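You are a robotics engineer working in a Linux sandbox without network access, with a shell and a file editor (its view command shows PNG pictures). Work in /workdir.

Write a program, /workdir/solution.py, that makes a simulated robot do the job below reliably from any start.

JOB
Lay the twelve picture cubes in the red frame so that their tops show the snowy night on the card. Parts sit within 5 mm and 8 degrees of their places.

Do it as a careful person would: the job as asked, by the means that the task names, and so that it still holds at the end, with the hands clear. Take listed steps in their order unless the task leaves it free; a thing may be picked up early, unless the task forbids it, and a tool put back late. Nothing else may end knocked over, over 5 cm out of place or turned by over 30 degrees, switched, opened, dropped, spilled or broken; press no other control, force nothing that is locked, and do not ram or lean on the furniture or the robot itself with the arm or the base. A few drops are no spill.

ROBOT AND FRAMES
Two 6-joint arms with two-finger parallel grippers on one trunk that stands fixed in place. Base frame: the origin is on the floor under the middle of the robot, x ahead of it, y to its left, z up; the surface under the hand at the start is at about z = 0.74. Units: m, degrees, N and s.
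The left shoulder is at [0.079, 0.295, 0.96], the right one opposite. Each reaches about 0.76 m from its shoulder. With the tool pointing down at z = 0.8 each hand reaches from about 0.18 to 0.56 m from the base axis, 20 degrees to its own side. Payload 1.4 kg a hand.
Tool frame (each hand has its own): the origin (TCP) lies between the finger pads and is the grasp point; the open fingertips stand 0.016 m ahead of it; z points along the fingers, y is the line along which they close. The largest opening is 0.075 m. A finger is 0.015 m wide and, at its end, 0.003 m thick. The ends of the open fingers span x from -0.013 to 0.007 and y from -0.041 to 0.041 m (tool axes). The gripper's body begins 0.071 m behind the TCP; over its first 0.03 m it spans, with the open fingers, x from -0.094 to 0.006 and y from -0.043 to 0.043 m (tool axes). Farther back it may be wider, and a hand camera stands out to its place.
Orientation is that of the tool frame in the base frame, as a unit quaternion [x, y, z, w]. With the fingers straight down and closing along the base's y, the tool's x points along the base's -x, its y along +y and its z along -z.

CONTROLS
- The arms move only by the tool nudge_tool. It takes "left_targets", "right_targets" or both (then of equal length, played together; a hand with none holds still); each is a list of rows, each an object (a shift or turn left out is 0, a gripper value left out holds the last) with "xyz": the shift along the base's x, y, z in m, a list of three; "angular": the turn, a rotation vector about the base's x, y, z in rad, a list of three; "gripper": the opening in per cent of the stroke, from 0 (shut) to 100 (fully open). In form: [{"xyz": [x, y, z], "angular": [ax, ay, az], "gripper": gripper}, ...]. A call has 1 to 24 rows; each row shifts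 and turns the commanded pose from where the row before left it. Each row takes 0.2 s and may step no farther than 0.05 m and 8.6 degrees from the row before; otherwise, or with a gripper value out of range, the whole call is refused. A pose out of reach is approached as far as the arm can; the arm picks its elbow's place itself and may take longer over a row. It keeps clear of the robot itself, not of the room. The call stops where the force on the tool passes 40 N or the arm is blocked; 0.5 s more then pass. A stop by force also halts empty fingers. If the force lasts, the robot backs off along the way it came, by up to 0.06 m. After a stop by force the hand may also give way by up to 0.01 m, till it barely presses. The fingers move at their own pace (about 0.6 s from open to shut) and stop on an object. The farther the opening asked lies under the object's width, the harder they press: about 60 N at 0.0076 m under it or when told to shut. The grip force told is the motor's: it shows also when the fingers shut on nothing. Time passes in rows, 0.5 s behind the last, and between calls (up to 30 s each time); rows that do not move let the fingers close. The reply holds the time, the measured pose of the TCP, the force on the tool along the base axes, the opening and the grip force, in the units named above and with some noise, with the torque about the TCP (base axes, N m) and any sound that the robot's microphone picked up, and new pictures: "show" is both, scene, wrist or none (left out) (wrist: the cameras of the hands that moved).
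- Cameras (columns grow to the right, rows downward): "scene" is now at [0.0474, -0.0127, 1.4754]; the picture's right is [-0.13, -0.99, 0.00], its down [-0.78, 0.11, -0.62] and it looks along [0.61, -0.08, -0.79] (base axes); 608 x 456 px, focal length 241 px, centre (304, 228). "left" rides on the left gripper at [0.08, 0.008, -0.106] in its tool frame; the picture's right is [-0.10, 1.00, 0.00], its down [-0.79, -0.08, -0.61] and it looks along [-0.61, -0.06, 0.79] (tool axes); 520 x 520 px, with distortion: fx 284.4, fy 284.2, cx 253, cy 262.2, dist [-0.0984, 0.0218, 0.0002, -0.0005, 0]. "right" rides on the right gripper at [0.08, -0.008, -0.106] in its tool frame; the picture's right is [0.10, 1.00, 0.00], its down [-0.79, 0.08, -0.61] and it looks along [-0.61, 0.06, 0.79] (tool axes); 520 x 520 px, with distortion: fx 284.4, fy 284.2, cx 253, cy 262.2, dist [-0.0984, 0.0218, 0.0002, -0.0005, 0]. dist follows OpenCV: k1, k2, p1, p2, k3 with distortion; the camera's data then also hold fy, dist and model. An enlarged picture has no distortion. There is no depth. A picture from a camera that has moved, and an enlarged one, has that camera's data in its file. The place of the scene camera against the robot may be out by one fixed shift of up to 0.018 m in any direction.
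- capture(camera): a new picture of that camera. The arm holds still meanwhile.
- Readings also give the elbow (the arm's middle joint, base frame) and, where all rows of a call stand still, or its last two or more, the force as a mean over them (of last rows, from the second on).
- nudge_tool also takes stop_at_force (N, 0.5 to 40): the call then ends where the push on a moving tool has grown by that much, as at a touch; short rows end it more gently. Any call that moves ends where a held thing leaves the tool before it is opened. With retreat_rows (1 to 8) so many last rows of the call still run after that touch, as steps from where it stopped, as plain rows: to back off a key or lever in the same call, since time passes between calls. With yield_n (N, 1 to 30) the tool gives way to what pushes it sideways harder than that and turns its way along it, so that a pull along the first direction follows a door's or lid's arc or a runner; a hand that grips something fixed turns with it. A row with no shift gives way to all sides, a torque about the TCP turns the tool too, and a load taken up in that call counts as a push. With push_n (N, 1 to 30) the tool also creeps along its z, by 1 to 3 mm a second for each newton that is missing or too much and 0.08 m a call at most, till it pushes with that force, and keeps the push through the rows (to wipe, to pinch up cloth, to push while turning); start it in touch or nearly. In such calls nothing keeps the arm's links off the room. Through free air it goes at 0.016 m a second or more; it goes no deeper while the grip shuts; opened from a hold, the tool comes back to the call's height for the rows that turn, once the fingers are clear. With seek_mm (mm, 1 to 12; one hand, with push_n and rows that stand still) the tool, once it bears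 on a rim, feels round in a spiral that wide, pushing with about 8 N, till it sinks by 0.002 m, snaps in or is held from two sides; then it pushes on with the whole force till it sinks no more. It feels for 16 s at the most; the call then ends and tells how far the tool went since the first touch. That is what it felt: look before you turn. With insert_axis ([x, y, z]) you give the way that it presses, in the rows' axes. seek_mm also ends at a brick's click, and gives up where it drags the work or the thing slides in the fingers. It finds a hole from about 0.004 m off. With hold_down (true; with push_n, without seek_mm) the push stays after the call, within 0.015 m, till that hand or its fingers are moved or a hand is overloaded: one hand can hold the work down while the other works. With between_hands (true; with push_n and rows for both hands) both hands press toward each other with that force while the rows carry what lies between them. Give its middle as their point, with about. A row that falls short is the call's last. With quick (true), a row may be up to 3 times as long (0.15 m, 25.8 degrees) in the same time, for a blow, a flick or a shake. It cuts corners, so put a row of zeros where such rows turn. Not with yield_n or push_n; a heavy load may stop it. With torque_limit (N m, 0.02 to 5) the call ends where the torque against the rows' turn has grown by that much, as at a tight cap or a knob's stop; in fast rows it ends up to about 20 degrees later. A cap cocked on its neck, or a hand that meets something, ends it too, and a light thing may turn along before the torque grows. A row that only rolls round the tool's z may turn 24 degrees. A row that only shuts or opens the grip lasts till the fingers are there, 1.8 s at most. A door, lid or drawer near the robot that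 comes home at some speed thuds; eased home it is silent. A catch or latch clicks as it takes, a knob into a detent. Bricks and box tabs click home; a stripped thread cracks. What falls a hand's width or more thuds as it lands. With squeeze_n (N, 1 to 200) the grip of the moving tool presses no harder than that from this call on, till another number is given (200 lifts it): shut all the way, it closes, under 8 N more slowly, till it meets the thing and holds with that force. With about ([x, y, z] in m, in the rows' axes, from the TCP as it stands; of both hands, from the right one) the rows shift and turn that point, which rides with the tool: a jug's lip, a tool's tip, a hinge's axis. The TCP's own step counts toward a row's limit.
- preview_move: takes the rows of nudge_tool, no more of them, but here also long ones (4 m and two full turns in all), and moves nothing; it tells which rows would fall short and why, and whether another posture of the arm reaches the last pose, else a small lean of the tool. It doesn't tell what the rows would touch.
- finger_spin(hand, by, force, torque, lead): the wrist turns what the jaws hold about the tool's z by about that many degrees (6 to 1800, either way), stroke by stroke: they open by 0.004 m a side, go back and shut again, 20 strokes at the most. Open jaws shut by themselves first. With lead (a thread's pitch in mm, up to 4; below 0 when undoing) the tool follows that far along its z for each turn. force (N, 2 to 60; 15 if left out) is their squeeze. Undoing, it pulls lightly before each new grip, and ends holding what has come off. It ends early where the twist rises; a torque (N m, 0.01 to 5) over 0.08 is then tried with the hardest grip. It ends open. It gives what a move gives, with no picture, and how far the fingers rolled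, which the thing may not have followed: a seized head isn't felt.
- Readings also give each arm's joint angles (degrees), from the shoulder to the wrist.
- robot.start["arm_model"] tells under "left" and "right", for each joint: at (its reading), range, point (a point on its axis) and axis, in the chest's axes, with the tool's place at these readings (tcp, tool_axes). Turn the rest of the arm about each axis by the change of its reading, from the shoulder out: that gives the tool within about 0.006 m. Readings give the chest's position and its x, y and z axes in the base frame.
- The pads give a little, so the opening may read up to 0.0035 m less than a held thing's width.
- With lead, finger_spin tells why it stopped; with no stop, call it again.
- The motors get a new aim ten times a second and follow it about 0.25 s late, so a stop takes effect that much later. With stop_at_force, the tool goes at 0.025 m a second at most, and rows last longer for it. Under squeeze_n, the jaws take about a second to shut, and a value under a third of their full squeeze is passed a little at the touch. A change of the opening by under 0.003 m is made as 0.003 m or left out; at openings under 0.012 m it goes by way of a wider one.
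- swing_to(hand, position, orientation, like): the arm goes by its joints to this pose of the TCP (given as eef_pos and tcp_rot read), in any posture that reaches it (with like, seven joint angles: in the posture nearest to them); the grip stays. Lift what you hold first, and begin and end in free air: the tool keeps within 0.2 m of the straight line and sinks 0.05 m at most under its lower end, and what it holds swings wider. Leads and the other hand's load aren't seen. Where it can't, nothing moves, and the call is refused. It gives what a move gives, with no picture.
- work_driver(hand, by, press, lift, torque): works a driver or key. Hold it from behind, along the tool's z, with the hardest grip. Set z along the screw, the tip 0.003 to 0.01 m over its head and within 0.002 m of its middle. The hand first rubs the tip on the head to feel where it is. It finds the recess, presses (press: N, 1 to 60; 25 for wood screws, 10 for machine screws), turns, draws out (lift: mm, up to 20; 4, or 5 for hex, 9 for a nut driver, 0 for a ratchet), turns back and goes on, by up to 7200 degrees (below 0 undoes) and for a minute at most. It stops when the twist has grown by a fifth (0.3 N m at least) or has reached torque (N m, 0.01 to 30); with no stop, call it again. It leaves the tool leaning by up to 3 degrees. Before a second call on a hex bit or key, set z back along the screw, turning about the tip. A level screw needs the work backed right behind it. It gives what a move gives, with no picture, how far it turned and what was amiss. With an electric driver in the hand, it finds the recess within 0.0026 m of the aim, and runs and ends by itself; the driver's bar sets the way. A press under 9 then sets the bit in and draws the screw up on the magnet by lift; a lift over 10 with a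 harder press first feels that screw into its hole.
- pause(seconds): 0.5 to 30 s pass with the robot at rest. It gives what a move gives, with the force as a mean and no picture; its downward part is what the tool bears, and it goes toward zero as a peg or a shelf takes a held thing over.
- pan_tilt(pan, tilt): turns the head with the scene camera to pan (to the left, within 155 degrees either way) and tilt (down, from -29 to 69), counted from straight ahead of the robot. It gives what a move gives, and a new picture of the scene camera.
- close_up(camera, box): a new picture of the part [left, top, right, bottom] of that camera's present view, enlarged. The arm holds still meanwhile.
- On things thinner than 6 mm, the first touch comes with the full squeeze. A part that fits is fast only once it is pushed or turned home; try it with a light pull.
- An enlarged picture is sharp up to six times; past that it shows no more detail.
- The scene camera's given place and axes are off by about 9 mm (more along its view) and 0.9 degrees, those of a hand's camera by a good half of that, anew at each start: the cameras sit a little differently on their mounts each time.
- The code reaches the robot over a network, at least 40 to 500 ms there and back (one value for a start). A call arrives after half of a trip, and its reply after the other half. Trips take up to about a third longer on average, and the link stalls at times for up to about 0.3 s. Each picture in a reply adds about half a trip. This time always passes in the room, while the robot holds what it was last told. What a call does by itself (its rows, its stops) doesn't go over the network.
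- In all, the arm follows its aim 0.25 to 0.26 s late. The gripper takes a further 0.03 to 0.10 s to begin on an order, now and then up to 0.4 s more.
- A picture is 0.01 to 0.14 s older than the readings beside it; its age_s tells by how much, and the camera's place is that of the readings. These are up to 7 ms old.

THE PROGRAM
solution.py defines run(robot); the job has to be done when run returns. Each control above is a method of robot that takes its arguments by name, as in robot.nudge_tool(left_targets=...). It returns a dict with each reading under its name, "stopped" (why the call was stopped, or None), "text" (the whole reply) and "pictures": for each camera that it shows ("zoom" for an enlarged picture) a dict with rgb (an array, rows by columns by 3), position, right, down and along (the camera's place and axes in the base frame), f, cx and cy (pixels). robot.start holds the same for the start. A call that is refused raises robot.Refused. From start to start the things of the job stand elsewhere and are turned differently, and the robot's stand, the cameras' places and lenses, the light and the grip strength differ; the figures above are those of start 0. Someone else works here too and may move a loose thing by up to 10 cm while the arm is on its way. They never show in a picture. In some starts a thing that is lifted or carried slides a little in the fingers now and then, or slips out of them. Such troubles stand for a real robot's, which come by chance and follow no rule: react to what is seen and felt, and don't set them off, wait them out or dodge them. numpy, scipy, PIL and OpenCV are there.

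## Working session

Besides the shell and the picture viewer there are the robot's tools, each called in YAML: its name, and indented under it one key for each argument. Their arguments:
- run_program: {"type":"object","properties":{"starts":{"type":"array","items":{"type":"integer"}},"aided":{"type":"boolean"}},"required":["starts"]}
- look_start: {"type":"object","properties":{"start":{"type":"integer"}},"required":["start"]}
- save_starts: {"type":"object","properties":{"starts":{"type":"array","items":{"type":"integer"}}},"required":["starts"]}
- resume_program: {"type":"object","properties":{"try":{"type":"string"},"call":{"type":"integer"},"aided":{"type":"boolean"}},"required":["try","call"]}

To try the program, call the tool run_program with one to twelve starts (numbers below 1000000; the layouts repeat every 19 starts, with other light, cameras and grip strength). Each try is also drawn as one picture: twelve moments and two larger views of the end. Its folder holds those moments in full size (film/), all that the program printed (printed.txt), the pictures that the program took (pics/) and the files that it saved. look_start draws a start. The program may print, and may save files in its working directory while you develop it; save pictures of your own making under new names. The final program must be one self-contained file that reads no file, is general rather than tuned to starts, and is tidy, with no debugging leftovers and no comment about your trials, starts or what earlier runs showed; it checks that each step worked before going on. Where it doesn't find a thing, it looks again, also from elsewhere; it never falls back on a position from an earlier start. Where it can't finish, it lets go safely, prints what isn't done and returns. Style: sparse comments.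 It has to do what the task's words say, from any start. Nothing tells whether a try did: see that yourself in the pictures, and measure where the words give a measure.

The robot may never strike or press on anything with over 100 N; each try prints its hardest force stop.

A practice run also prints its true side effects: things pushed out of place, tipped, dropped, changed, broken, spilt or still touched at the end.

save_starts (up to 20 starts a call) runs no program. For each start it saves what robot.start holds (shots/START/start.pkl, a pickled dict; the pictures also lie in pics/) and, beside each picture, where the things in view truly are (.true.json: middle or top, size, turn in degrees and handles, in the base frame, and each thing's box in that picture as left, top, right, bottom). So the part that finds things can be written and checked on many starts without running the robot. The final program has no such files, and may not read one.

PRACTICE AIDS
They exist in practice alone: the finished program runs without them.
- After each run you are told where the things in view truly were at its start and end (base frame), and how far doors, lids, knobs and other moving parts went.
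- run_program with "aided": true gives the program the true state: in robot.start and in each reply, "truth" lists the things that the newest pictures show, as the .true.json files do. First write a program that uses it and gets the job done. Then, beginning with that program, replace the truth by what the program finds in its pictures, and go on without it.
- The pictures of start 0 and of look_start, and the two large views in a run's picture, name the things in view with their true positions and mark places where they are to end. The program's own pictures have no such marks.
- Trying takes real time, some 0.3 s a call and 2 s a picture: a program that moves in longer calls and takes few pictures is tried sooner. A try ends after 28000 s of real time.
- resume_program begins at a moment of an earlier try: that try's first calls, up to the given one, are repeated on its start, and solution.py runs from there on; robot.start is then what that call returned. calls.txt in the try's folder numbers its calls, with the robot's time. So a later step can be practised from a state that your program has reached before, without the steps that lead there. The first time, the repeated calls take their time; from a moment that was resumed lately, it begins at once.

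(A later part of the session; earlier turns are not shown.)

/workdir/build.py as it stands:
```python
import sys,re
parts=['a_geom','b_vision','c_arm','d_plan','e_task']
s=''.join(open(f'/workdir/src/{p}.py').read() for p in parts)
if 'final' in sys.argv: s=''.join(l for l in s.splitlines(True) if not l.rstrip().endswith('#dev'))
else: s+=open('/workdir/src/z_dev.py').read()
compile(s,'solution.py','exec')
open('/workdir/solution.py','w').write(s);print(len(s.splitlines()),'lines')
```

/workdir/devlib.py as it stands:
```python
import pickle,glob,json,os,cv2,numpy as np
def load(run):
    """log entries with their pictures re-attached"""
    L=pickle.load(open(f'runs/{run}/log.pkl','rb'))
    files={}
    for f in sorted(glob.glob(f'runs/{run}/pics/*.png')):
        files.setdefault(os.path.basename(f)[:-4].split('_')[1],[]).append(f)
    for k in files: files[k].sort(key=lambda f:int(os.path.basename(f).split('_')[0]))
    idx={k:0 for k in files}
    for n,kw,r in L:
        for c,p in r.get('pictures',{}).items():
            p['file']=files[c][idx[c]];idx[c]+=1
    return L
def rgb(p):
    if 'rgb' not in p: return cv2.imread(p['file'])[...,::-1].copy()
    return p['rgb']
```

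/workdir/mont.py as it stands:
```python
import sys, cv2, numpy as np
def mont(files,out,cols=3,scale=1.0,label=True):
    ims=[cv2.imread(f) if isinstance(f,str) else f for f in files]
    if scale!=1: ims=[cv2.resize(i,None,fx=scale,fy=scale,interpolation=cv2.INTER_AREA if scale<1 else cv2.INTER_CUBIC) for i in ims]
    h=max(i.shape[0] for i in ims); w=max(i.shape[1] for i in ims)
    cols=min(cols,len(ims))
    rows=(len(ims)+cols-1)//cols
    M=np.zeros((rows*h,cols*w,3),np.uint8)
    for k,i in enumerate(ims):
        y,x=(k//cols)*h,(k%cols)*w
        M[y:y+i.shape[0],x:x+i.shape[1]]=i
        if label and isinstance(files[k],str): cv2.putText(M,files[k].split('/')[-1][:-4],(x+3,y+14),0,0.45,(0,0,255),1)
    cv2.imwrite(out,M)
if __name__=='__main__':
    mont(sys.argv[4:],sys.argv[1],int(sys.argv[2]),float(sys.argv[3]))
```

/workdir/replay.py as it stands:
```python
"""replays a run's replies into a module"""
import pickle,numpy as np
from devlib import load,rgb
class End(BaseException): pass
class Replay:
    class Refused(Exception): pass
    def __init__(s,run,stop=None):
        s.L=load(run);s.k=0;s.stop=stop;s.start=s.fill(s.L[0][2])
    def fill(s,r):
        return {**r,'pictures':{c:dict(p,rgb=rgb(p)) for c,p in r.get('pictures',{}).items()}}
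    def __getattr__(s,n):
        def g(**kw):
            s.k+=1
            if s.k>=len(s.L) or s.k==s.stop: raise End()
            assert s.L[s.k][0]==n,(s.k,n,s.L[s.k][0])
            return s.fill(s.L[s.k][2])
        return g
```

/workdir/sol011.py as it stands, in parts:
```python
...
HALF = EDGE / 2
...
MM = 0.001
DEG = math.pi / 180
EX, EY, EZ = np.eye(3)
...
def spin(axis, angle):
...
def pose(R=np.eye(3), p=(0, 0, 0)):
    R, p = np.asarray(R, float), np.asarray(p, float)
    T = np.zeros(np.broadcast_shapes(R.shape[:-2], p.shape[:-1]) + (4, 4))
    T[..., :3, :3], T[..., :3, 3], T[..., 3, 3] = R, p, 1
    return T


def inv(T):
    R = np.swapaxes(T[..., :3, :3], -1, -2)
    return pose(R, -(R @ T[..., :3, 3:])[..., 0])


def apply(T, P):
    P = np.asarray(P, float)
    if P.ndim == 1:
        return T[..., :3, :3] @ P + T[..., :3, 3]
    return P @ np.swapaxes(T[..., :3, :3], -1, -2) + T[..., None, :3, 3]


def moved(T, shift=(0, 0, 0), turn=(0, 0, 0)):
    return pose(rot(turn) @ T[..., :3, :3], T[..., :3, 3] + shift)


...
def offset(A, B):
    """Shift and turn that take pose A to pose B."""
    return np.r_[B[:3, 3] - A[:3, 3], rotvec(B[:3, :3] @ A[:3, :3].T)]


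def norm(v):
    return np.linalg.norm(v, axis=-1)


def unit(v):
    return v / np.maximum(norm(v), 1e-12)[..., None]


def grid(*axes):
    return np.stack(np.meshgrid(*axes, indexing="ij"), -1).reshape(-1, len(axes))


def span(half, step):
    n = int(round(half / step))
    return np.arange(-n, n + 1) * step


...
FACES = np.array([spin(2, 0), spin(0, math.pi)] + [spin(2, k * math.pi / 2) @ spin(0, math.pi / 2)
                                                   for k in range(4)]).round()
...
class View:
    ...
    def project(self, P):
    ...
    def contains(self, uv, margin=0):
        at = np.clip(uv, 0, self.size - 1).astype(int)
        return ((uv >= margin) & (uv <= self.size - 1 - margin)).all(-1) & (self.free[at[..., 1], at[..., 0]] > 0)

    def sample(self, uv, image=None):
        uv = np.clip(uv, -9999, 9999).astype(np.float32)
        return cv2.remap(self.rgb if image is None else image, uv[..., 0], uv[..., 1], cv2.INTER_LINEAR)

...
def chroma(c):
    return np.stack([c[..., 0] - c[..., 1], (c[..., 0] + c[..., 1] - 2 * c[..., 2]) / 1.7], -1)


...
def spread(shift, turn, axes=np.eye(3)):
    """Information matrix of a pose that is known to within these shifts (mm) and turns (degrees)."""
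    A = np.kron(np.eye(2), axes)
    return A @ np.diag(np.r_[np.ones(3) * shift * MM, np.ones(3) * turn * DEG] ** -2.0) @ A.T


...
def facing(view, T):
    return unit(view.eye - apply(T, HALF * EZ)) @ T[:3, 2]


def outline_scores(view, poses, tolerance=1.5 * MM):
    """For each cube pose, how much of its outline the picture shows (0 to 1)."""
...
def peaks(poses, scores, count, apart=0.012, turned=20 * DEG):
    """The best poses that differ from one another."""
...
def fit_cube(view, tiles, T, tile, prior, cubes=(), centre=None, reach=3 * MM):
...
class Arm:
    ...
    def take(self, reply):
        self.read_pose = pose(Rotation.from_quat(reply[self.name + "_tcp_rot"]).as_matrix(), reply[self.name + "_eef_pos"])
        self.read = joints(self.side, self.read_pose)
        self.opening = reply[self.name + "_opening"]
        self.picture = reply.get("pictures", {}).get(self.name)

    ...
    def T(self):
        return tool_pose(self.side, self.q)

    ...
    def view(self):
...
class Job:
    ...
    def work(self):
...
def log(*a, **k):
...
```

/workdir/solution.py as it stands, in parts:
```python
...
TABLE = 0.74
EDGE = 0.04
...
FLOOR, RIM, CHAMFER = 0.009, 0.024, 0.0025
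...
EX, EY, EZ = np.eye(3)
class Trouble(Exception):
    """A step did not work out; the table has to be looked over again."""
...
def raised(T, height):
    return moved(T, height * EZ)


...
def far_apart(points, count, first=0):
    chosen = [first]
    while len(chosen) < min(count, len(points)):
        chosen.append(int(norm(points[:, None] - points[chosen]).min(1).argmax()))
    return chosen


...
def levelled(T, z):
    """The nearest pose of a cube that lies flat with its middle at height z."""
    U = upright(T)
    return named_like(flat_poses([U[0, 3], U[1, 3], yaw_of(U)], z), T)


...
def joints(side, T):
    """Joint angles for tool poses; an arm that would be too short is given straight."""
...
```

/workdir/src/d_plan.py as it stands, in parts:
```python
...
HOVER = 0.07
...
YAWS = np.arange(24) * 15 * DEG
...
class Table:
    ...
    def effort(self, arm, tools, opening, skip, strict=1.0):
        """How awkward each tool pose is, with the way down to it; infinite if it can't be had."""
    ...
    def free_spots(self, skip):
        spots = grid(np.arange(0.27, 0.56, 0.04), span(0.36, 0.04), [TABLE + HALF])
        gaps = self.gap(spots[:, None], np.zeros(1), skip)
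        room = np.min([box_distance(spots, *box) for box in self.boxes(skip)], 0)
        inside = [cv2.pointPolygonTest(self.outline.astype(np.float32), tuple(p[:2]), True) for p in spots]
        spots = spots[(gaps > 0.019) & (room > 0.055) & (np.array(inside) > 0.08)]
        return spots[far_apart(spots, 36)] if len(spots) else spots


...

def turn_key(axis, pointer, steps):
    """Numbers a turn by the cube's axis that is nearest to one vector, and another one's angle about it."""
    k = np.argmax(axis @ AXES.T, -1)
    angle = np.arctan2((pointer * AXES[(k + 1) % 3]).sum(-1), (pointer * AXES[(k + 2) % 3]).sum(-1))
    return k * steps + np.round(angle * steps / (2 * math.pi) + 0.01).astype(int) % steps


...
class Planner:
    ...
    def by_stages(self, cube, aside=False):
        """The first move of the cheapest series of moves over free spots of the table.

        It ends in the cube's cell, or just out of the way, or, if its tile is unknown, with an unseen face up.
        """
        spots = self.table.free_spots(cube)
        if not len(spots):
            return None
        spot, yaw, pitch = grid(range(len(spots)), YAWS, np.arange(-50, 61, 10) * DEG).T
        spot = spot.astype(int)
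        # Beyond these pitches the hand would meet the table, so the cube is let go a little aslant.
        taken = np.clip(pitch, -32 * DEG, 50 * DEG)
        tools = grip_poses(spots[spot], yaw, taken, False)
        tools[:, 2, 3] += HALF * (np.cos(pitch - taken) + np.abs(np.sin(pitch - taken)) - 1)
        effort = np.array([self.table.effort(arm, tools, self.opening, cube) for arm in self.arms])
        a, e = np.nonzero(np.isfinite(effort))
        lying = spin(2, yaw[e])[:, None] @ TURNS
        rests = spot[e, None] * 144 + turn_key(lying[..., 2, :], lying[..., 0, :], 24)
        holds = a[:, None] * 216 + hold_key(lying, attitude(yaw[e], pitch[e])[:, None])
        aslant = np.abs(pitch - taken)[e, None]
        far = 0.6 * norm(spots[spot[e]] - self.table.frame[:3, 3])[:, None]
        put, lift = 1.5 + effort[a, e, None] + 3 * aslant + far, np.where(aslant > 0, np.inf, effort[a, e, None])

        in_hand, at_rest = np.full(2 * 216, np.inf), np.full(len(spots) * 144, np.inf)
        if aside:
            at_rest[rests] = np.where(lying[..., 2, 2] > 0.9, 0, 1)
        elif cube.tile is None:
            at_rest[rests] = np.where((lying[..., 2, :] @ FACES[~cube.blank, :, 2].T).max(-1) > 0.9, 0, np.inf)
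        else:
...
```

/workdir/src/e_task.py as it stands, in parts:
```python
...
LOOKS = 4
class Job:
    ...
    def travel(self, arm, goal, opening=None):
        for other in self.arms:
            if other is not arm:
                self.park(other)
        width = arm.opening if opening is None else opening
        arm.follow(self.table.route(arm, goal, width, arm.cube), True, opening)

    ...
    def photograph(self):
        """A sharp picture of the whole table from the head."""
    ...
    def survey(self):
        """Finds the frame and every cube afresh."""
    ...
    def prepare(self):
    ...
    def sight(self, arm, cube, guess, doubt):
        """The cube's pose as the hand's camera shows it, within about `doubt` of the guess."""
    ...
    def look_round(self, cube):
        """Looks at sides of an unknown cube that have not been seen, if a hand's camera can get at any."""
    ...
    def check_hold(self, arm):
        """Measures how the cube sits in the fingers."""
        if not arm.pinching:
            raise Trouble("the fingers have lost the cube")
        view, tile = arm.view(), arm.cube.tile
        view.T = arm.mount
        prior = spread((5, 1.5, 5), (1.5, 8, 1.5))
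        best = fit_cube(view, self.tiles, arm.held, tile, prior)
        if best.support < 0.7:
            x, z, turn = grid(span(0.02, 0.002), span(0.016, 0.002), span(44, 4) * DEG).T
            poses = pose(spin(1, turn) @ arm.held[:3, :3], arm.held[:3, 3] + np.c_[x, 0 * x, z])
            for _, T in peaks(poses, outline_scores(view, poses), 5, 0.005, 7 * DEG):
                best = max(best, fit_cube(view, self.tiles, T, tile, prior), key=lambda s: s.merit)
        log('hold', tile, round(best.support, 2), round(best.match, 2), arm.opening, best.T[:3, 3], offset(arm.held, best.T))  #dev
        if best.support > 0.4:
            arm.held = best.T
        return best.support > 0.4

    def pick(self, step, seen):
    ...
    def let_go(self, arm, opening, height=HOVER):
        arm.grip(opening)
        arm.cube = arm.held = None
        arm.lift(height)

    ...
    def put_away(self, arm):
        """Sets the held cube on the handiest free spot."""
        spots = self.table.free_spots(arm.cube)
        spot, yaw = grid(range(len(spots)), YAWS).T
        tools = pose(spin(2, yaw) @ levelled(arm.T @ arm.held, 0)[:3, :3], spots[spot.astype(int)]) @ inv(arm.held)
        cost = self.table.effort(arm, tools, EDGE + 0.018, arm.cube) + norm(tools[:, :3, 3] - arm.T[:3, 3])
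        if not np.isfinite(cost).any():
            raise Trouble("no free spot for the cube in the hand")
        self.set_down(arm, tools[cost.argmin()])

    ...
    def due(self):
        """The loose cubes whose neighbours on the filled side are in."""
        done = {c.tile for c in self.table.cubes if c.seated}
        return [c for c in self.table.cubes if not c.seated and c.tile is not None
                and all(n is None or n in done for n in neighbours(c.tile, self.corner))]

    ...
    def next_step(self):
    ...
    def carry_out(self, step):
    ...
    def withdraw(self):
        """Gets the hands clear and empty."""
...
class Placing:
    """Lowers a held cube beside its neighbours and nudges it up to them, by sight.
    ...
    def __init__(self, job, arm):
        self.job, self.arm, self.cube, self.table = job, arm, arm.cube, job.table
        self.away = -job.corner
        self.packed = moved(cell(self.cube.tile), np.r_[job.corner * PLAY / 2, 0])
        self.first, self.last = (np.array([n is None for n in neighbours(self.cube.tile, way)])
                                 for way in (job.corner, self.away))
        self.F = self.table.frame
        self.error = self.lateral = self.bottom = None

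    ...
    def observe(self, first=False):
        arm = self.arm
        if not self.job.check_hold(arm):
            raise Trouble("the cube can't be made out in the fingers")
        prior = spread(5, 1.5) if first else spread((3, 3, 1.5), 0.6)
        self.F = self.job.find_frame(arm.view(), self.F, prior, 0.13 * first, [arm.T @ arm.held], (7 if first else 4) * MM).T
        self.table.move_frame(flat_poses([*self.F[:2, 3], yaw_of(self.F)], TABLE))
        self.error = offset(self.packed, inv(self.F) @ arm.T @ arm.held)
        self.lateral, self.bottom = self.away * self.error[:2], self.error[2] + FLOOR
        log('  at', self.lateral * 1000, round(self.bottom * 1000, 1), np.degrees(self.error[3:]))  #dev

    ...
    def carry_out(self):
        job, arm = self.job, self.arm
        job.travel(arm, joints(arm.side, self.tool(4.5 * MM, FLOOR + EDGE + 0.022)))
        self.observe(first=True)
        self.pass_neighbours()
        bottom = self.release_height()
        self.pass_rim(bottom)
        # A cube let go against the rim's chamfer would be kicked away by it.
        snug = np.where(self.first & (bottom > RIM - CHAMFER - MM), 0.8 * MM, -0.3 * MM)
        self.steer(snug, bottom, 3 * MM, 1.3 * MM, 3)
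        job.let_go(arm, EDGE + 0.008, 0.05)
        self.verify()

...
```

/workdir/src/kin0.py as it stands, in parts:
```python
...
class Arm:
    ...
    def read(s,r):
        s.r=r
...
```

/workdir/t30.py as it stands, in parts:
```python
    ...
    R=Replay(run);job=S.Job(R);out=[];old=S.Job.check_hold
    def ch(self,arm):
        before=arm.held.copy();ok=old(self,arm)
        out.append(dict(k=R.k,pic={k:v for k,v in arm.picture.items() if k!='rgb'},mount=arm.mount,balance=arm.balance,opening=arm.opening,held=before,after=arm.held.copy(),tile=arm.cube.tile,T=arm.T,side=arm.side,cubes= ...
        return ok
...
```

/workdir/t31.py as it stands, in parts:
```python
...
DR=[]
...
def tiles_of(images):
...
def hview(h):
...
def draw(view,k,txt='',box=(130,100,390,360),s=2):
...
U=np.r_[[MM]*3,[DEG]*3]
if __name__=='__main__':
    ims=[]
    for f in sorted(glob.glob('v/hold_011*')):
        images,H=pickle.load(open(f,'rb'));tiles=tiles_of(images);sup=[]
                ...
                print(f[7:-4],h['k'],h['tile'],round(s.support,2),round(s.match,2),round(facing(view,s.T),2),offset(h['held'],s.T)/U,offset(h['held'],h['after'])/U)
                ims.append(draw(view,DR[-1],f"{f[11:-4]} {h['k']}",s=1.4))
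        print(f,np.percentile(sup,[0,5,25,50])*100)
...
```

View /workdir/v/a.png

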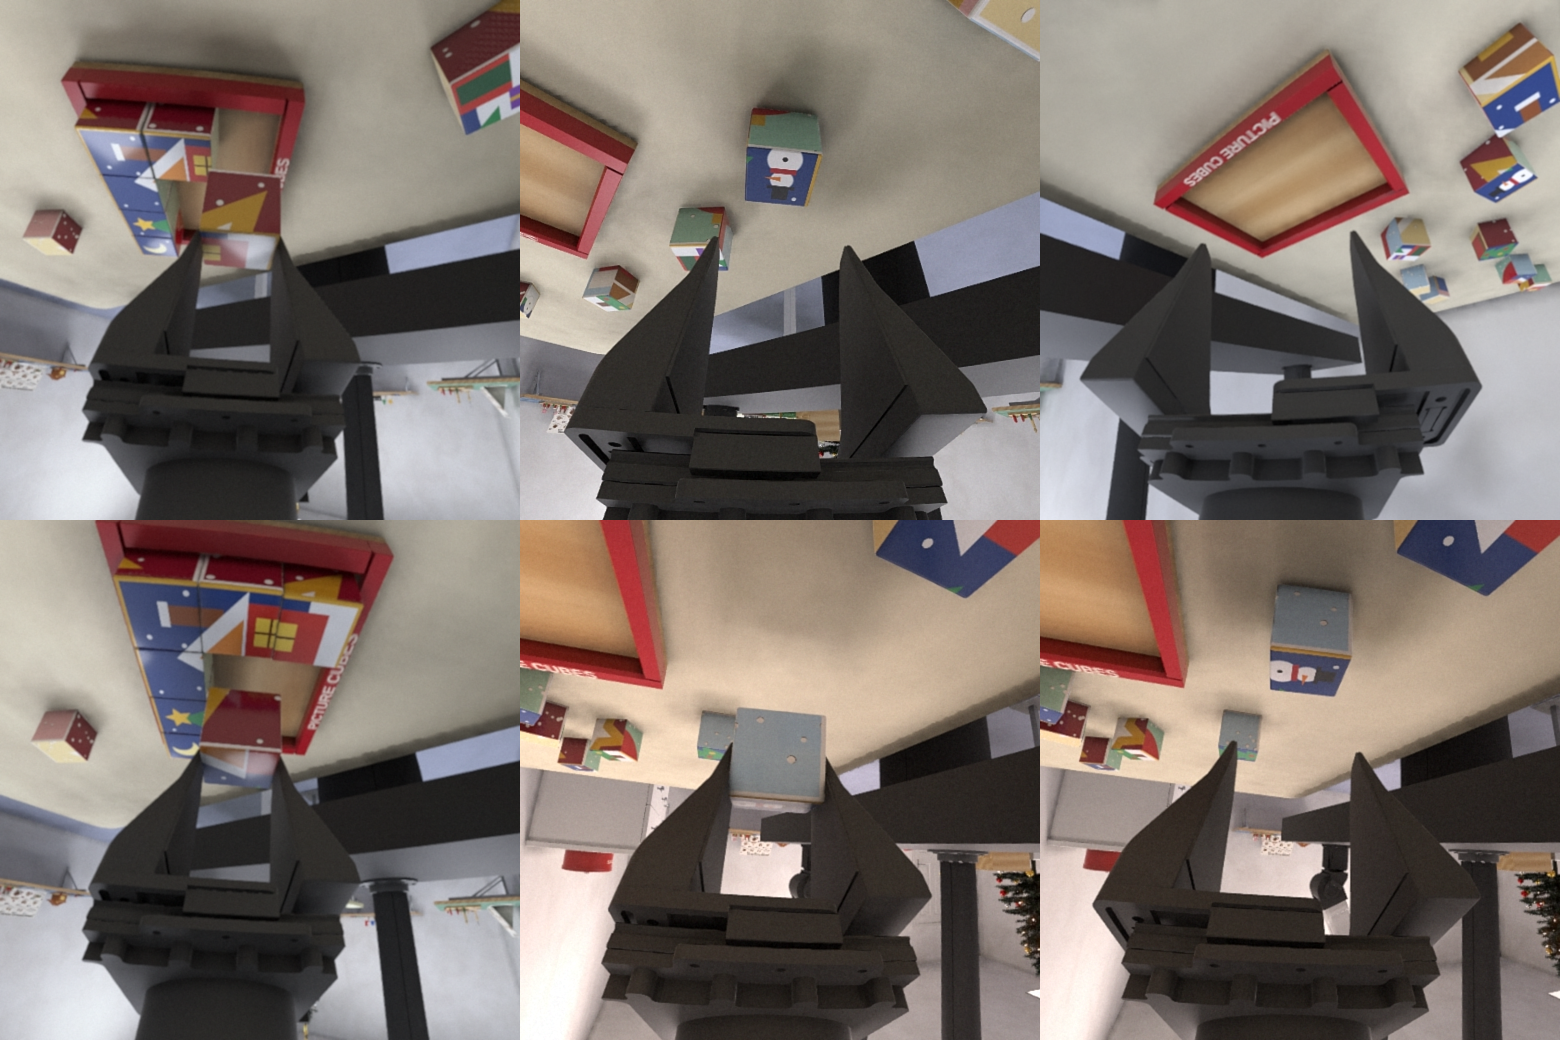

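```bash
cd /workdir && cat > t34.py <<'E'
import sys,pickle
import sol011 as S
from sol011 import *
from replay import *
from mont import mont
S.log=lambda *a,**k:None
import os
if not os.path.exists('v/trunk.pkl'):
  out=[]
  for run,ks in (('011_start16',[17]),('011_start102',[79,83]),('011_start107',[78]),('011_start15',[168,183])):
    R=Replay(run,stop=60);job=S.Job(R)
    try: job.work()
    except End: pass
    for k in ks:
        r=R.fill(R.L[k][2])
        for arm in job.arms:
            if arm.name in r['pictures']: arm.take(r);out.append(arm.view())
  pickle.dump(out,open('v/trunk.pkl','wb'))
ims=[]
def seg(im,v,a,b,c):
    P=np.linspace(a,b,60);P=P[(P-v.eye)@v.T[:3,2]>0.05]
    for u in v.project(P): cv2.circle(im,tuple(u.astype(int)),1,c,-1)
x,y,z0,z1,xt=map(float,sys.argv[1:])
for v in pickle.load(open('v/trunk.pkl','rb')):
    im=np.ascontiguousarray((255*(v.rgb/255).clip(0,1)**0.6).astype(np.uint8)[...,::-1])
    for z in(z0,z1): seg(im,v,(x,-y,z),(x,y,z),(0,255,0))
    for s in(-y,y): seg(im,v,(x,s,z0),(x,s,z1),(0,255,0));seg(im,v,(x,s,z0),(-.15,s,z0),(0,255,0))
    seg(im,v,(xt,-.6,.74),(xt,.6,.74),(0,0,255));ims.append(im)
mont(ims,'v/a.png',3)
E
python3 t34.py 0.15 0.42 0.85 0.90 0.12
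```

```text
(no output)
```

View /workdir/v/a.png

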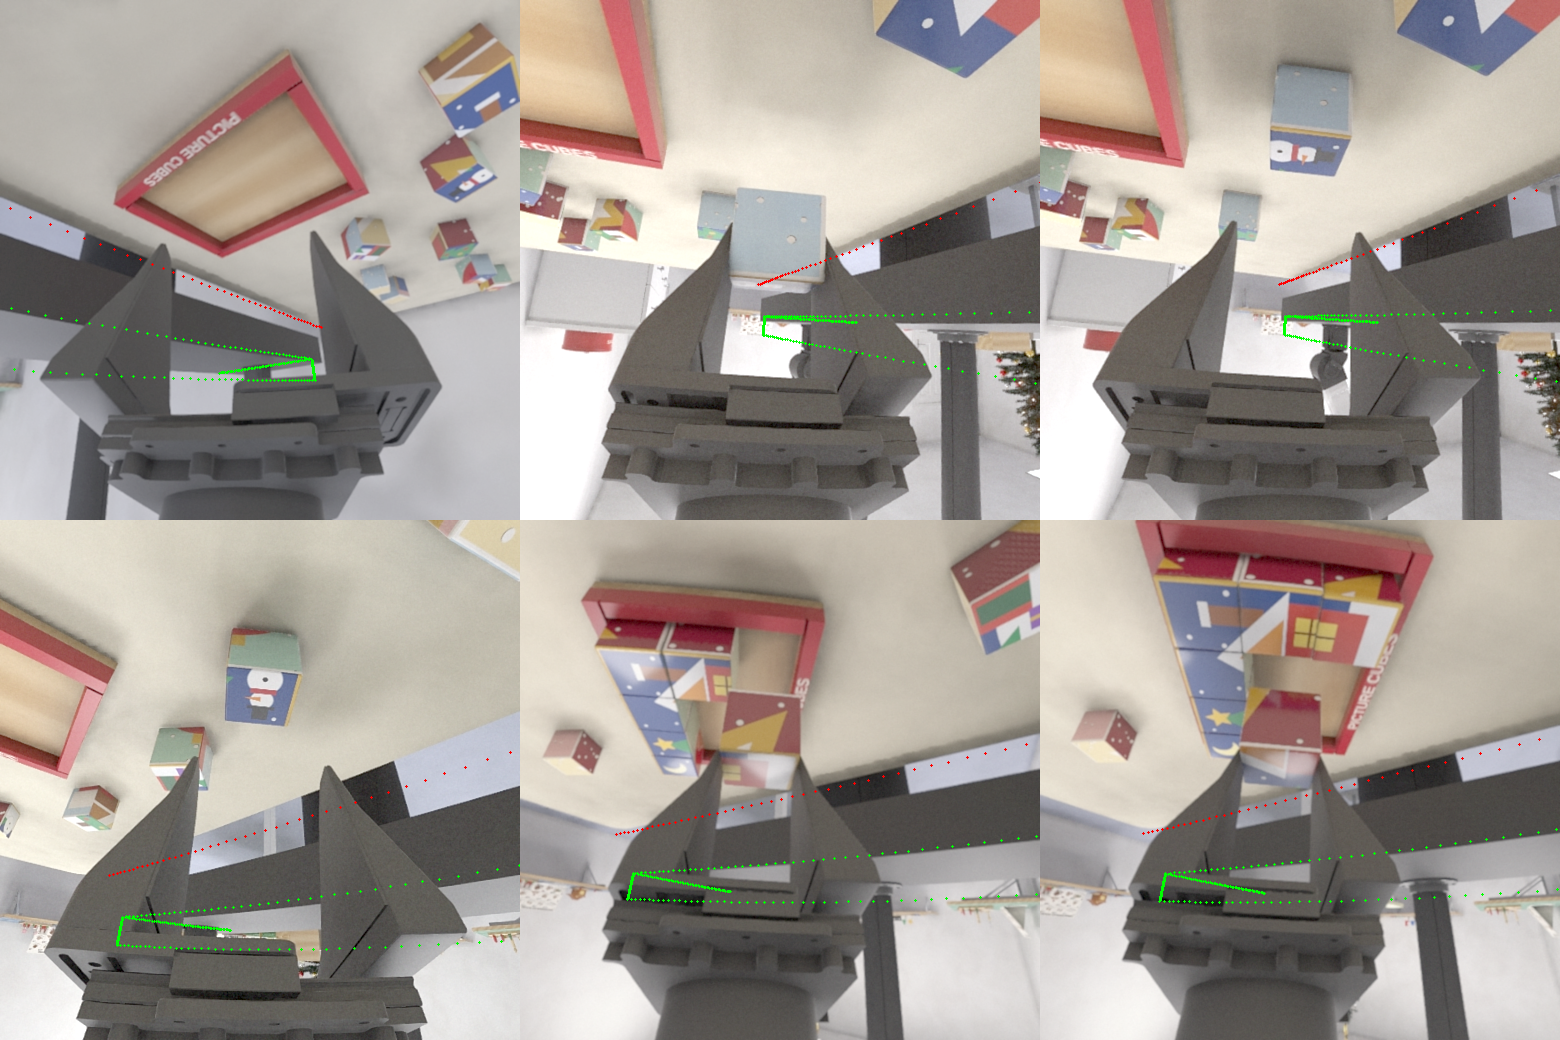

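```bash
cd /workdir && python3 - <<'E'
s=open('t30.py').read()
s=s.replace("    def ch(self,arm):","""    last={};osight=S.Job.sight
    def state(arm,held): return dict(pic={k:v for k,v in arm.picture.items() if k!='rgb'},mount=arm.mount,balance=arm.balance,opening=arm.opening,held=held)
    def si(self,arm,cube,guess,doubt):
        T=osight(self,arm,cube,guess,doubt);last['ref']=state(arm,S.inv(arm.T)@T);return T
    job.sight=si.__get__(job)
    def ch(self,arm):""").replace("out.append(dict(k=R.k,","out.append(dict(k=R.k,ref=last['ref'],")
open('t30.py','w').write(s)
E
(python3 t30.py 011_start102 011_start99 011_start103 011_start16 & python3 t30.py 011_start107 011_start14 011_start15 011_start18; wait) >/dev/null
cat > t35.py <<'E'
from t31 import *
import time
SKIN=grid(span(0.0175,0.0035),span(0.0175,0.0035),[HALF])
def skin(view,T):
    faces=np.array([R for R in FACES if facing(view,T@pose(R))>0.25])
    P=apply(pose(faces),SKIN).reshape(-1,3);uv=view.project(apply(T,P));keep=view.contains(uv)
    return P[keep],np.repeat(faces[:,:,2],len(SKIN),0)[keep],view.sample(uv[None,keep])[0]
def skin_scores(view,poses,sk):
    P,normals,colours=sk
    uv=view.project(apply(poses,P))
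    shown=view.contains(uv)&(apply(inv(poses),view.eye)@normals.T>HALF+0.008)
    a=view.sample(uv)
    d=norm(chroma(a-colours))/22;e=(a-colours).mean(-1)/35
    return np.where(shown,1/(1+d*d+e*e),0.4).mean(1)
prior=spread((5,1.5,5),(1.5,8,1.5))
def search(view,tiles,held,tile,sk,mode):
    best=fit_cube(view,tiles,held,tile,prior)
    if mode==0:
        if best.support<0.7:
            x,z,turn=grid(span(0.02,0.002),span(0.016,0.002),span(44,4)*DEG).T
            poses=pose(spin(1,turn)@held[:3,:3],held[:3,3]+np.c_[x,0*x,z])
            for _,T in peaks(poses,outline_scores(view,poses),5,0.005,7*DEG):
                best=max(best,fit_cube(view,tiles,T,tile,prior),key=lambda s:s.merit)
        return best
    def worth(s): return s.merit+2*skin_scores(view,s.T[None],sk)[0]
    if best.support<0.8:
        x,z,turn=grid(span(0.02,0.002),span(0.02,0.002),span(32,4)*DEG).T
        poses=pose(spin(1,turn)@held[:3,:3],held[:3,3]+np.c_[x,0*x,z])
        for _,T in peaks(poses,outline_scores(view,poses)+2*skin_scores(view,poses,sk),8,0.004,6*DEG):
            best=max(best,fit_cube(view,tiles,T,tile,prior),key=worth)
    return best
if __name__=='__main__':
  rng=np.random.default_rng(0);res={0:[],1:[]};ims=[];t0=time.time()
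  for f in sorted(glob.glob('v/hold_011*')):
    images,H=pickle.load(open(f,'rb'));tiles=tiles_of(images)
    for i,h in enumerate(H):
        if '102' in f and h['k']>143: break
        real=('102' in f and h['k']==143) or ('107' in f and h['k']==240)
        if i%4 and not real: continue
        view=hview(h);sk=skin(hview(h['ref']),h['ref']['held'])
        a=rng.uniform(0,2*np.pi);r=rng.uniform(.004,.016)
        held=h['held'] if real else moved(h['after'],(r*np.cos(a),0,r*np.sin(a)),(0,rng.uniform(-14,14)*DEG,0))
        for mode in(0,1):
            s=search(view,tiles,held,h['tile'],sk,mode);e=offset(h['after'],s.T)/U
            bad=norm(e[:3])>2 or norm(e[3:])>3
            if real: print('real',mode,offset(held,s.T)/U,round(s.support,2),round(s.match,2));continue
            res[mode].append(bad)
            if bad and mode:
                print(f[7:-4],h['k'],e,offset(h['after'],held)/U,round(s.support,2),round(s.match,2),skin_scores(view,np.array([s.T,h['after']]),sk)*100)
                fit_cube(view,tiles,s.T,h['tile'],prior);ims.append(draw(view,DR[-1],f"{f[11:-4]} {h['k']}",s=1.4))
  print({m:(sum(v),len(v)) for m,v in res.items()},time.time()-t0)
  if ims: mont(ims[:12],'v/a.png',4)
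E
python3 t35.py
```

```text
011_start102 93 [ 1.4 -0.1 -1.4 -0.   1.2  0.2] [ 12.7   0.   -5.5   0.  -13.9  -0. ] 0.91 0.78 [58.9 58.1]
real 0 [-14.1  -0.  -12.6   0.1  32.6  -0. ] 0.85 0.0
real 1 [ 5.5  0.4  8.  -0.6  6.1  0.6] 0.93 0.86
011_start103 84 [-3.  -1.5 11.8 -0.2  8.8 -0.3] [ 8.4  0.   9.5  0.   0.7 -0. ] 0.87 0.2 [51.5 45.7]
011_start103 130 [ 4.2 -0.3 -3.7  0.3  3.9 -0.5] [ 7.6  0.  -3.3 -0.   2.  -0. ] 0.85 0.93 [58.2 64. ]
011_start103 326 [-4.   0.2  1.7  0.  -7.  -0.1] [14.3  0.   1.3  0.  13.5  0. ] 0.98 0.92 [59.6 58.1]
011_start103 330 [ 4.3 -0.3 -2.5  0.2  6.4  0.1] [ 5.6  0.  -1.5  0.  13.2  0. ] 0.88 0.92 [64.2 65. ]
011_start103 351 [ 0.1  0.1  2.  -0.   3.8 -0. ] [-1.1  0.  10.4  0.  -1.6  0. ] 0.98 0.85 [18.7 18.6]
011_start107 227 [-5.3 -0.5  6.9  0.1 -3.3 -0. ] [-8.9  0.  13.2  0.  -5.2 -0. ] 0.75 0.75 [37.7 39.6]
real 0 [14.7  0.1 13.5  0.2 12.8  0.1] 1.0 0.0
real 1 [14.8  0.1 13.3  0.1 13.   0.1] 1.0 0.0
011_start14 70 [ 1.8 -0.2 -2.  -0.1  1.  -0.3] [-12.4   0.   -9.3  -0.  -12.    0. ] 0.93 0.83 [51.2 50.6]
011_start14 81 [-0.   0.2  2.8 -0.   5.  -0.1] [-12.9   0.    0.   -0.   -9.    0. ] 1.0 0.97 [19.1 19.2]
011_start14 276 [ 2.2  0.1 -0.7  0.   4.6  0.2] [ 3.6  0.  -3.5  0.   5.8  0. ] 0.8 0.0 [80.2 81.1]
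011_start14 344 [-31.3   0.   -0.2   0.1  24.5  -0.1] [-14.    0.    7.2   0.   13.3  -0. ] 0.73 0.0 [35.6 44.8]
011_start15 257 [-17.6  -0.1  -2.4  -0.1 -44.6  -0.1] [ -6.9   0.   -9.    0.  -11.9   0. ] 0.62 0.36 [52.9 47.6]
011_start15 261 [-16.1  -0.1   3.1   0.  -30.8  -0.2] [ 0.2  0.  10.9  0.  -3.   0. ] 0.54 0.46 [51.9 44.1]
011_start16 55 [ 0.6 -0.1  1.5 -0.1  4.4  0.1] [-4.8  0.  11.6  0.  11.2 -0. ] 0.91 0.85 [50.1 49.4]
011_start16 124 [ -7.7   0.2   3.6  -0.5 -11.    0.1] [-8.3  0.   2.6  0.  -7.5  0. ] 0.47 0.64 [25.2 29.3]
011_start18 124 [ 1.8 -0.4 -2.2  0.7  1.3 -0.1] [ 2.7  0.  -5.5  0.   7.  -0. ] 0.97 0.9 [54.5 55.2]
011_start18 139 [-3.6 -0.3  2.8 -0.  -4.3 -0.5] [  4.5   0.   14.6  -0.  -11.3  -0. ] 0.88 0.93 [71.7 62.6]
011_start18 176 [ 0.5  0.   1.2  0.1  3.2 -0.1] [10.8  0.  -1.3 -0.  13.5  0. ] 1.0 0.96 [53.6 53.7]
011_start18 189 [ 2.3 -0.4 -2.7  0.5  1.5 -0.2] [  6.9   0.  -11.4  -0.   10.9   0. ] 0.82 0.83 [67.2 68. ]
011_start18 205 [ 1.8  0.   0.6  0.   5.3 -0.4] [ 2.   0.  13.2  0.  -9.2  0. ] 0.97 0.95 [76.3 75.6]
011_start18 209 [ 2.  -0.   0.2  0.1  5.2 -0.3] [-9.2  0.  -4.9 -0.   4.8 -0. ] 0.96 0.95 [74.3 74. ]
011_start18 213 [ 2.  -0.1  0.3  0.3  5.4 -0.2] [ 0.4  0.  -5.3 -0.   3.5 -0. ] 0.98 0.95 [72.6 71.7]
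011_start18 217 [ 1.9 -0.1  0.5  0.4  5.5 -0.4] [-9.7  0.   5.9 -0.   5.4 -0. ] 0.99 0.94 [76.8 76.4]
011_start18 293 [ 5.5 -0.1 -6.3  0.1  4.   0. ] [  6.8   0.  -10.1  -0.   -3.7   0. ] 0.75 0.81 [41.4 42.8]
011_start99 51 [ 0.3 -0.  -0.3  0.  -3.2  0.1] [ 3.6  0.  -2.8 -0.  -8.4  0. ] 0.82 0.73 [68.4 71.9]
011_start99 65 [ 0.6  0.   2.1 -0.2  9.5  0. ] [ 1.9  0.   5.1 -0.   0.2 -0. ] 1.0 0.0 [71.1 75.3]
011_start99 130 [-29.2   0.  -24.9   0.    3.   -0. ] [-9.2  0.  -4.8  0.  -4.1 -0. ] 0.14 0.0 [37.9 19. ]
011_start99 218 [-4.2 -0.1 -0.9  0.1 16.9 -0.1] [-6.2  0.   0.7 -0.  13.2  0. ] 0.84 0.2 [35.4 55. ]
011_start99 266 [-18.8  -0.   18.4  -0.1 -14.9  -0.2] [ -3.1   0.   10.4   0.  -10.   -0. ] 0.47 0.66 [47.3 39.8]
{0: (np.int64(41), 180), 1: (np.int64(29), 180)} 62.03146481513977
```

```bash
cd /workdir && cat > t36.py <<'E'
import pickle,numpy as np,sys,glob
from scipy.spatial.transform import Rotation as Ro
np.set_printoptions(precision=1,suppress=True)
for r in sorted(sum([glob.glob(f'runs/{a}*') for a in sys.argv[1:]],[])):
    D=[(n,a) for n,a,k in pickle.load(open(r+'/dev.pkl','rb')) if not k];L=pickle.load(open(r+'/log.pkl','rb'))
    for i,(n,a) in enumerate(D):
        if a[0]=='hold' and (np.linalg.norm(a[6][:3])>0.0035 or np.abs(a[6][3:]).max()>0.07) and not('011_start102' in r and n>143):
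            side='left' if 'left_targets' in L[n][1] else 'right';R=Ro.from_quat(L[n][2][side+'_tcp_rot']).as_matrix()
            print(r[5:],n,D[i-1][1][0],a[2],a[3],'tool',a[6][[0,2]]*1000,round(np.degrees(a[6][4])),'world',R@a[6][:3]*1000,'down in tool',-R[2][[0,2]])
E
python3 t36.py 008 009 011
```

```text
008_start10 53 hold 0.98 0.45 tool [2.7 4.1] 2 world [-0.2 -0.3 -4.9] down in tool [0.5 0.9]
008_start10 217 miss 1.0 0.88 tool [2.1 6.2] 4 world [-0.1  0.1 -6.6] down in tool [0.3 1. ]
008_start13 142 miss 0.97 0.93 tool [-0.3  4.4] 0 world [ 0.1 -0.3 -4.4] down in tool [0. 1.]
008_start13 290 hold 1.0 0.0 tool [ 2.1 -3.1] 0 world [-3.4 -1.7  0.5] down in tool [0.8 0.7]
008_start2 40 hold 0.97 0.83 tool [-0.8  6.3] -2 world [-0.5 -0.8 -6.2] down in tool [0. 1.]
008_start2 399 miss 0.76 0.0 tool [-1.6  3.1] -4 world [ 0.3 -3.4 -0.9] down in tool [0.7 0.7]
009_start101 212 lifted 0.95 0.82 tool [ 6.9 18.1] -1 world [  0.3   0.4 -19.4] down in tool [0.4 0.9]
009_start101 344 hold 1.0 0.97 tool [-1.5  4. ] 0 world [-0.4 -0.8 -4.2] down in tool [-0.5  0.8]
009_start106 354 hold 1.0 0.9 tool [2.5 6.9] 3 world [ 2.8 -4.9 -4.8] down in tool [-0.5  0.9]
009_start107 188 hold 1.0 0.0 tool [ 1.6 -3.5] 0 world [-3.7 -0.   1. ] down in tool [0.8 0.7]
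009_start96 134 lifted 0.94 0.0 tool [-3.7 18.1] -1 world [  0.8   4.1 -18. ] down in tool [0. 1.]
009_start96 298 hold 0.91 0.9 tool [0.2 5.7] 0 world [-2.3 -2.2 -4.7] down in tool [-0.5  0.8]
011_start102 143 lifted 0.85 0.0 tool [-14.1 -12.6] 33 world [ 9.8  1.2 16.2] down in tool [0.3 1. ]
011_start103 294 hold 0.82 0.74 tool [0.2 3.7] -1 world [ 0.4  0.1 -3.7] down in tool [0.2 1. ]
011_start103 351 hold 0.91 0.85 tool [1.2 3.4] -1 world [ 2.3 -1.3 -2.3] down in tool [-0.5  0.9]
011_start107 240 lifted 1.0 0.0 tool [14.7 13.5] 13 world [ -0.9   1.5 -19.9] down in tool [0.7 0.7]
011_start18 201 lifted 1.0 0.9 tool [-1.6  0.3] -5 world [-0.8  1.2 -0.8] down in tool [-0.3  0.9]
```

```bash
cd /workdir && cat > t37.py <<'E'
from t35 import *
def search2(view,tiles,held,tile,sk,down,mode):
    best=fit_cube(view,tiles,held,tile,prior)
    if best.support<0.85:
        d,a,turn=grid(np.arange(-0.006,0.023,0.0015),span(0.006,0.002),span(16,4)*DEG).T
        poses=pose(spin(1,turn)@held[:3,:3],held[:3,3]+d[:,None]*down+a[:,None]*np.cross(EY,down))
        sc=outline_scores(view,poses)
        worth=lambda s:s.merit
        if mode>=2:
            sc=sc+2*skin_scores(view,poses,sk);worth=lambda s:s.merit+2*skin_scores(view,s.T[None],sk)[0]
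        for _,T in peaks(poses,sc,8,0.004,6*DEG):
            best=max(best,fit_cube(view,tiles,T,tile,prior),key=worth)
    if norm(offset(held,best.T)[:3])>2*MM:
        for _ in range(2): best=fit_cube(view,tiles,best.T,tile,prior)
    return best
rng=np.random.default_rng(0);res={1:[],2:[]};ims=[];t0=time.time()
for f in sorted(glob.glob('v/hold_011*')):
    images,H=pickle.load(open(f,'rb'));tiles=tiles_of(images);n=0
    for i,h in enumerate(H):
        if '102' in f and h['k']>143: break
        real=('102' in f and h['k']==143) or ('107' in f and h['k']==240)
        n=n+1 if i and h['ref']['pic']['file']==H[i-1]['ref']['pic']['file'] else 0
        if n>1 and not real: continue
        view=hview(h);sk=skin(hview(h['ref']),h['ref']['held']);down=unit(-h['T'][2,:3]*(1,0,1))
        held=h['held'] if real else moved(h['after'],-rng.choice([.004,.005,.007,.012,.019])*down+rng.normal(0,.0015)*np.cross(EY,down),(0,rng.normal(0,4)*DEG,0))
        for mode in(1,2):
            s=search2(view,tiles,held,h['tile'],sk,down,mode);e=offset(h['after'],s.T)/U
            bad=norm(e[:3])>3 or norm(e[3:])>4.5
            if real: print('real',mode,offset(held,s.T)/U,round(s.support,2),round(s.match,2));continue
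            res[mode].append(bad)
            if bad:
                print(mode,f[11:-4],h['k'],n,e[[0,2,4]],(offset(h['after'],held)/U)[[0,2,4]],round(s.support,2),round(s.match,2))
                if mode==1: ims.append(draw(view,DR[-1],f"{f[11:-4]} {h['k']}",s=1.4))
print({m:(sum(v),len(v)) for m,v in res.items()},time.time()-t0)
if ims: mont(ims[:12],'v/a.png',4)
E
python3 t37.py
```

```text
1 start102 77 0 [-1.8  8.1  8.6] [-3.1 -3.9 -9.3] 1.0 0.0
real 1 [ 4.1  0.4  9.9 -0.7  5.2  0.2] 0.95 0.84
real 2 [ 4.2  0.4  9.9 -0.7  5.2  0.3] 0.95 0.84
real 1 [14.   0.1 13.   0.3  9.7  0.2] 1.0 0.0
real 2 [14.   0.1 13.   0.3  9.7  0.2] 1.0 0.0
2 start107 242 1 [-0.9 -1.  -4.6] [-5.1 -1.7  4.3] 1.0 0.0
1 start14 79 0 [-0.1  2.9  5. ] [-9.4 -7.8  4.8] 1.0 0.97
2 start14 79 0 [-0.1  3.   5. ] [-9.4 -7.8  4.8] 1.0 0.97
1 start15 100 0 [-0.1  4.5  7.4] [-2.9 -2.8  1.2] 0.99 0.96
1 start15 168 1 [-2.3  2.7 -1.1] [-1.9 -4.6  3.4] 0.95 0.76
1 start15 242 0 [1.2 3.4 9.7] [-11.6 -15.1  -4.4] 1.0 0.0
2 start15 242 0 [1.3 3.4 9.9] [-11.6 -15.1  -4.4] 1.0 0.0
1 start16 132 0 [-1.7 -1.  -6.8] [ 3.3 -6.2 -6. ] 1.0 0.0
2 start16 132 0 [-1.7 -1.  -6.8] [ 3.3 -6.2 -6. ] 1.0 0.0
1 start16 156 0 [ -0.7  -3.  -10.8] [  4.9 -11.    4.3] 0.92 0.0
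1 start18 201 0 [ 2.1 -0.1  5. ] [ 0.7 -7.2 -2.9] 0.91 0.91
2 start18 201 0 [ 2.1 -0.1  5. ] [ 0.7 -7.2 -2.9] 0.91 0.91
1 start99 165 0 [-1.8 -2.6 -9.1] [  6.6 -10.    5.5] 1.0 0.0
2 start99 165 0 [-2.4 -0.3 -7.3] [  6.6 -10.    5.5] 1.0 0.0
{1: (np.int64(9), 250), 2: (np.int64(6), 250)} 59.48880863189697
```

```bash
cd /workdir && python3 - <<'E'
import re
def sub(f,a,b):
    s=open(f).read();assert s.count(a)==1,(f,a,s.count(a));open(f,'w').write(s.replace(a,b))
e='src/e_task.py';d='src/d_plan.py'
sub(e,'''        if best.support < 0.7:
            x, z, turn = grid(span(0.02, 0.002), span(0.016, 0.002), span(44, 4) * DEG).T
            poses = pose(spin(1, turn) @ arm.held[:3, :3], arm.held[:3, 3] + np.c_[x, 0 * x, z])
            for _, T in peaks(poses, outline_scores(view, poses), 5, 0.005, 7 * DEG):
                best = max(best, fit_cube(view, self.tiles, T, tile, prior), key=lambda s: s.merit)
''','''        if best.support < 0.85:
            down = unit(-arm.T[2, :3] * (1, 0, 1))
            slides = grid(np.arange(-0.006, 0.023, 0.0015), span(0.006, 0.002), span(16, 4) * DEG)
            poses = pose(spin(1, slides[:, 2]) @ arm.held[:3, :3], arm.held[:3, 3] + slides[:, :2] @ (down, np.cross(EY, down)))
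            for _, T in peaks(poses, outline_scores(view, poses), 8, 0.004, 6 * DEG):
                s = fit_cube(view, self.tiles, T, tile, prior)
                if s.merit > best.merit + 0.05:
                    best = s
        if norm(best.T[:3, 3] - arm.held[:3, 3]) > 2 * MM:
            best = fit_cube(view, self.tiles, best.T, tile, prior)
''')
sub(e,'''        spots = self.table.free_spots(arm.cube)
        spot, yaw = grid(range(len(spots)), YAWS).T
        tools = pose(spin(2, yaw) @ levelled(arm.T @ arm.held, 0)[:3, :3], spots[spot.astype(int)]) @ inv(arm.held)
        cost = self.table.effort(arm, tools, EDGE + 0.018, arm.cube) + norm(tools[:, :3, 3] - arm.T[:3, 3])
''','''        spots, risk = self.table.free_spots(arm.cube)
        spot, yaw, tilt = grid(range(len(spots)), YAWS, span(40, 10) * DEG).T
        spot = spot.astype(int)
        R = spin(2, yaw) @ (levelled(arm.T @ arm.held, 0) @ inv(arm.held))[:3, :3] @ spin(1, tilt)
        tools = pose(R, spots[spot] + on_edge(tilt)[:, None] * EZ - R @ arm.held[:3, 3])
        cost = (self.table.effort(arm, tools, EDGE + 0.018, arm.cube) + risk[spot] + 10 * np.abs(tilt)
                + 3 * norm(tools[:, :3, 3] - arm.T[:3, 3]))
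''')
sub(d,'''        spots = grid(np.arange(0.27, 0.56, 0.04), span(0.36, 0.04), [TABLE + HALF])
''','''        """Places for a cube, and a cost for how near each is to the table's edge."""
        spots = grid(np.arange(0.27, 0.56, 0.04), span(0.36, 0.04), [TABLE + HALF])
''')
sub(d,'''        inside = [cv2.pointPolygonTest(self.outline.astype(np.float32), tuple(p[:2]), True) for p in spots]
        spots = spots[(gaps > 0.019) & (room > 0.055) & (np.array(inside) > 0.08)]
        return spots[far_apart(spots, 36)] if len(spots) else spots
''','''        inside = np.array([cv2.pointPolygonTest(self.outline.astype(np.float32), tuple(p[:2]), True) for p in spots])
        free = np.flatnonzero((gaps > 0.019) & (room > 0.055) & (inside > 0.08))
        if not len(free):
            raise Trouble("there is no free spot on the table")
        free = free[far_apart(spots[free], 44)]
        return spots[free], 12 * np.maximum(0.18 - inside[free], 0)
''')
sub(d,'''        spots = self.table.free_spots(cube)
        if not len(spots):
            return None
''','''        spots, risk = self.table.free_spots(cube)
''')
sub(d,"tools[:, 2, 3] += HALF * (np.cos(pitch - taken) + np.abs(np.sin(pitch - taken)) - 1)","tools[:, 2, 3] += on_edge(pitch - taken)")
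sub(d,"far = 0.6 * norm(spots[spot[e]] - self.table.frame[:3, 3])[:, None]","far = (risk + 0.6 * norm(spots - self.table.frame[:3, 3]))[spot[e], None]")
sub(d,'''def turn_key(''','''def on_edge(tilt):
    """How much higher a cube's middle is when it stands tilted on an edge."""
    return HALF * (np.cos(tilt) + np.abs(np.sin(tilt)) - 1)


def turn_key(''')
sub(e,'''        self.F = self.table.frame
        self.error''','''        self.F, self.held = self.table.frame, arm.held
        self.error''')
sub(e,'''            raise Trouble("the cube can't be made out in the fingers")
        prior''','''            raise Trouble("the cube can't be made out in the fingers")
        if norm(offset(self.held, arm.held)[3:]) > 15 * DEG:
            raise Trouble("the cube has turned in the fingers")
        prior''')
sub(e,'''        job.travel(arm, joints(arm.side, self.tool(4.5 * MM, FLOOR + EDGE + 0.022)))
        self.observe(first=True)
''','''        job.travel(arm, joints(arm.side, self.tool(4.5 * MM, FLOOR + EDGE + 0.022)))
        self.observe(first=True)
        if norm(self.lateral - 4.5 * MM) > 0.025:
            raise Trouble("the frame has been moved")
''')
E
cat > src/x_drop.py <<'E'

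def _run(robot):
    rng = np.random.default_rng(int(abs(robot.start['left_eef_pos'][0]) * 1e5) + int(abs(robot.start['right_eef_pos'][1]) * 1e5))
    job = Job(robot); job.prepare(); k = rng.integers(0, 8); drops = 0
    for _ in range(30):
        try:
            if sum(c.seated for c in job.table.cubes) < k:
                for cube in job.table.cubes:
                    while cube.tile is None and cube.looks < LOOKS: job.look_round(cube)
                step = job.next_step()
                if step is None: k = 0
                else: job.carry_out(step)
                continue
            P = Planner(job.table, job.arms, 0.06)
            steps = [s for s in map(P.direct, [c for c in job.table.cubes if not c.seated]) if s]
            if not steps or drops == 4: break
            step = min(steps, key=lambda s: s.cost + 5 * (s.cube not in job.due())); arm, cube = step.arm, step.cube
            job.travel(arm, joints(arm.side, raised(cube.T @ step.grasp, HOVER)), step.opening)
            job.pick(step, job.sight(arm, cube, cube.T, 0.022))
            tool = Placing(job, arm).tool(4.5 * MM, FLOOR + EDGE + 0.022)
            if drops or rng.random() < 0.6: tool = moved(tool, np.r_[rng.normal(0, 0.025, 2), 0.02 * (drops > 0)], (0, 0, rng.normal(0, 0.2)))
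            job.travel(arm, joints(arm.side, tool))
            job.let_go(arm, 0.055, 0.04); drops += 1
            job.table.cubes.remove(cube)
            job.photograph(); log('DROPPED', cube.tile, state=(job.scene_fix, job.table.frame, job.table.card, job.colour, job.tiles.images, [(c.T, c.tile, c.seated) for c in job.table.cubes]))
        except Trouble as t:
            log('TROUBLE', t)
            if drops: break
            job.withdraw(); job.survey()
E
python3 build.py && cat src/x_drop.py >> solution.py && python3 t29.py 0 3 16 2>&1 | tail
```

```text
1742 lines
0 [6, 6] 7r>3.0 10r>1.6 1r>3.1 0r>2.0 9l>3.3 8l>3.0 | 12 11
3 [6, 6] 8l>3.5 0l>1.9 9l>2.3 7r>3.3 1r>4.5 1r>2.9 2l>2.8 | 12 10
```

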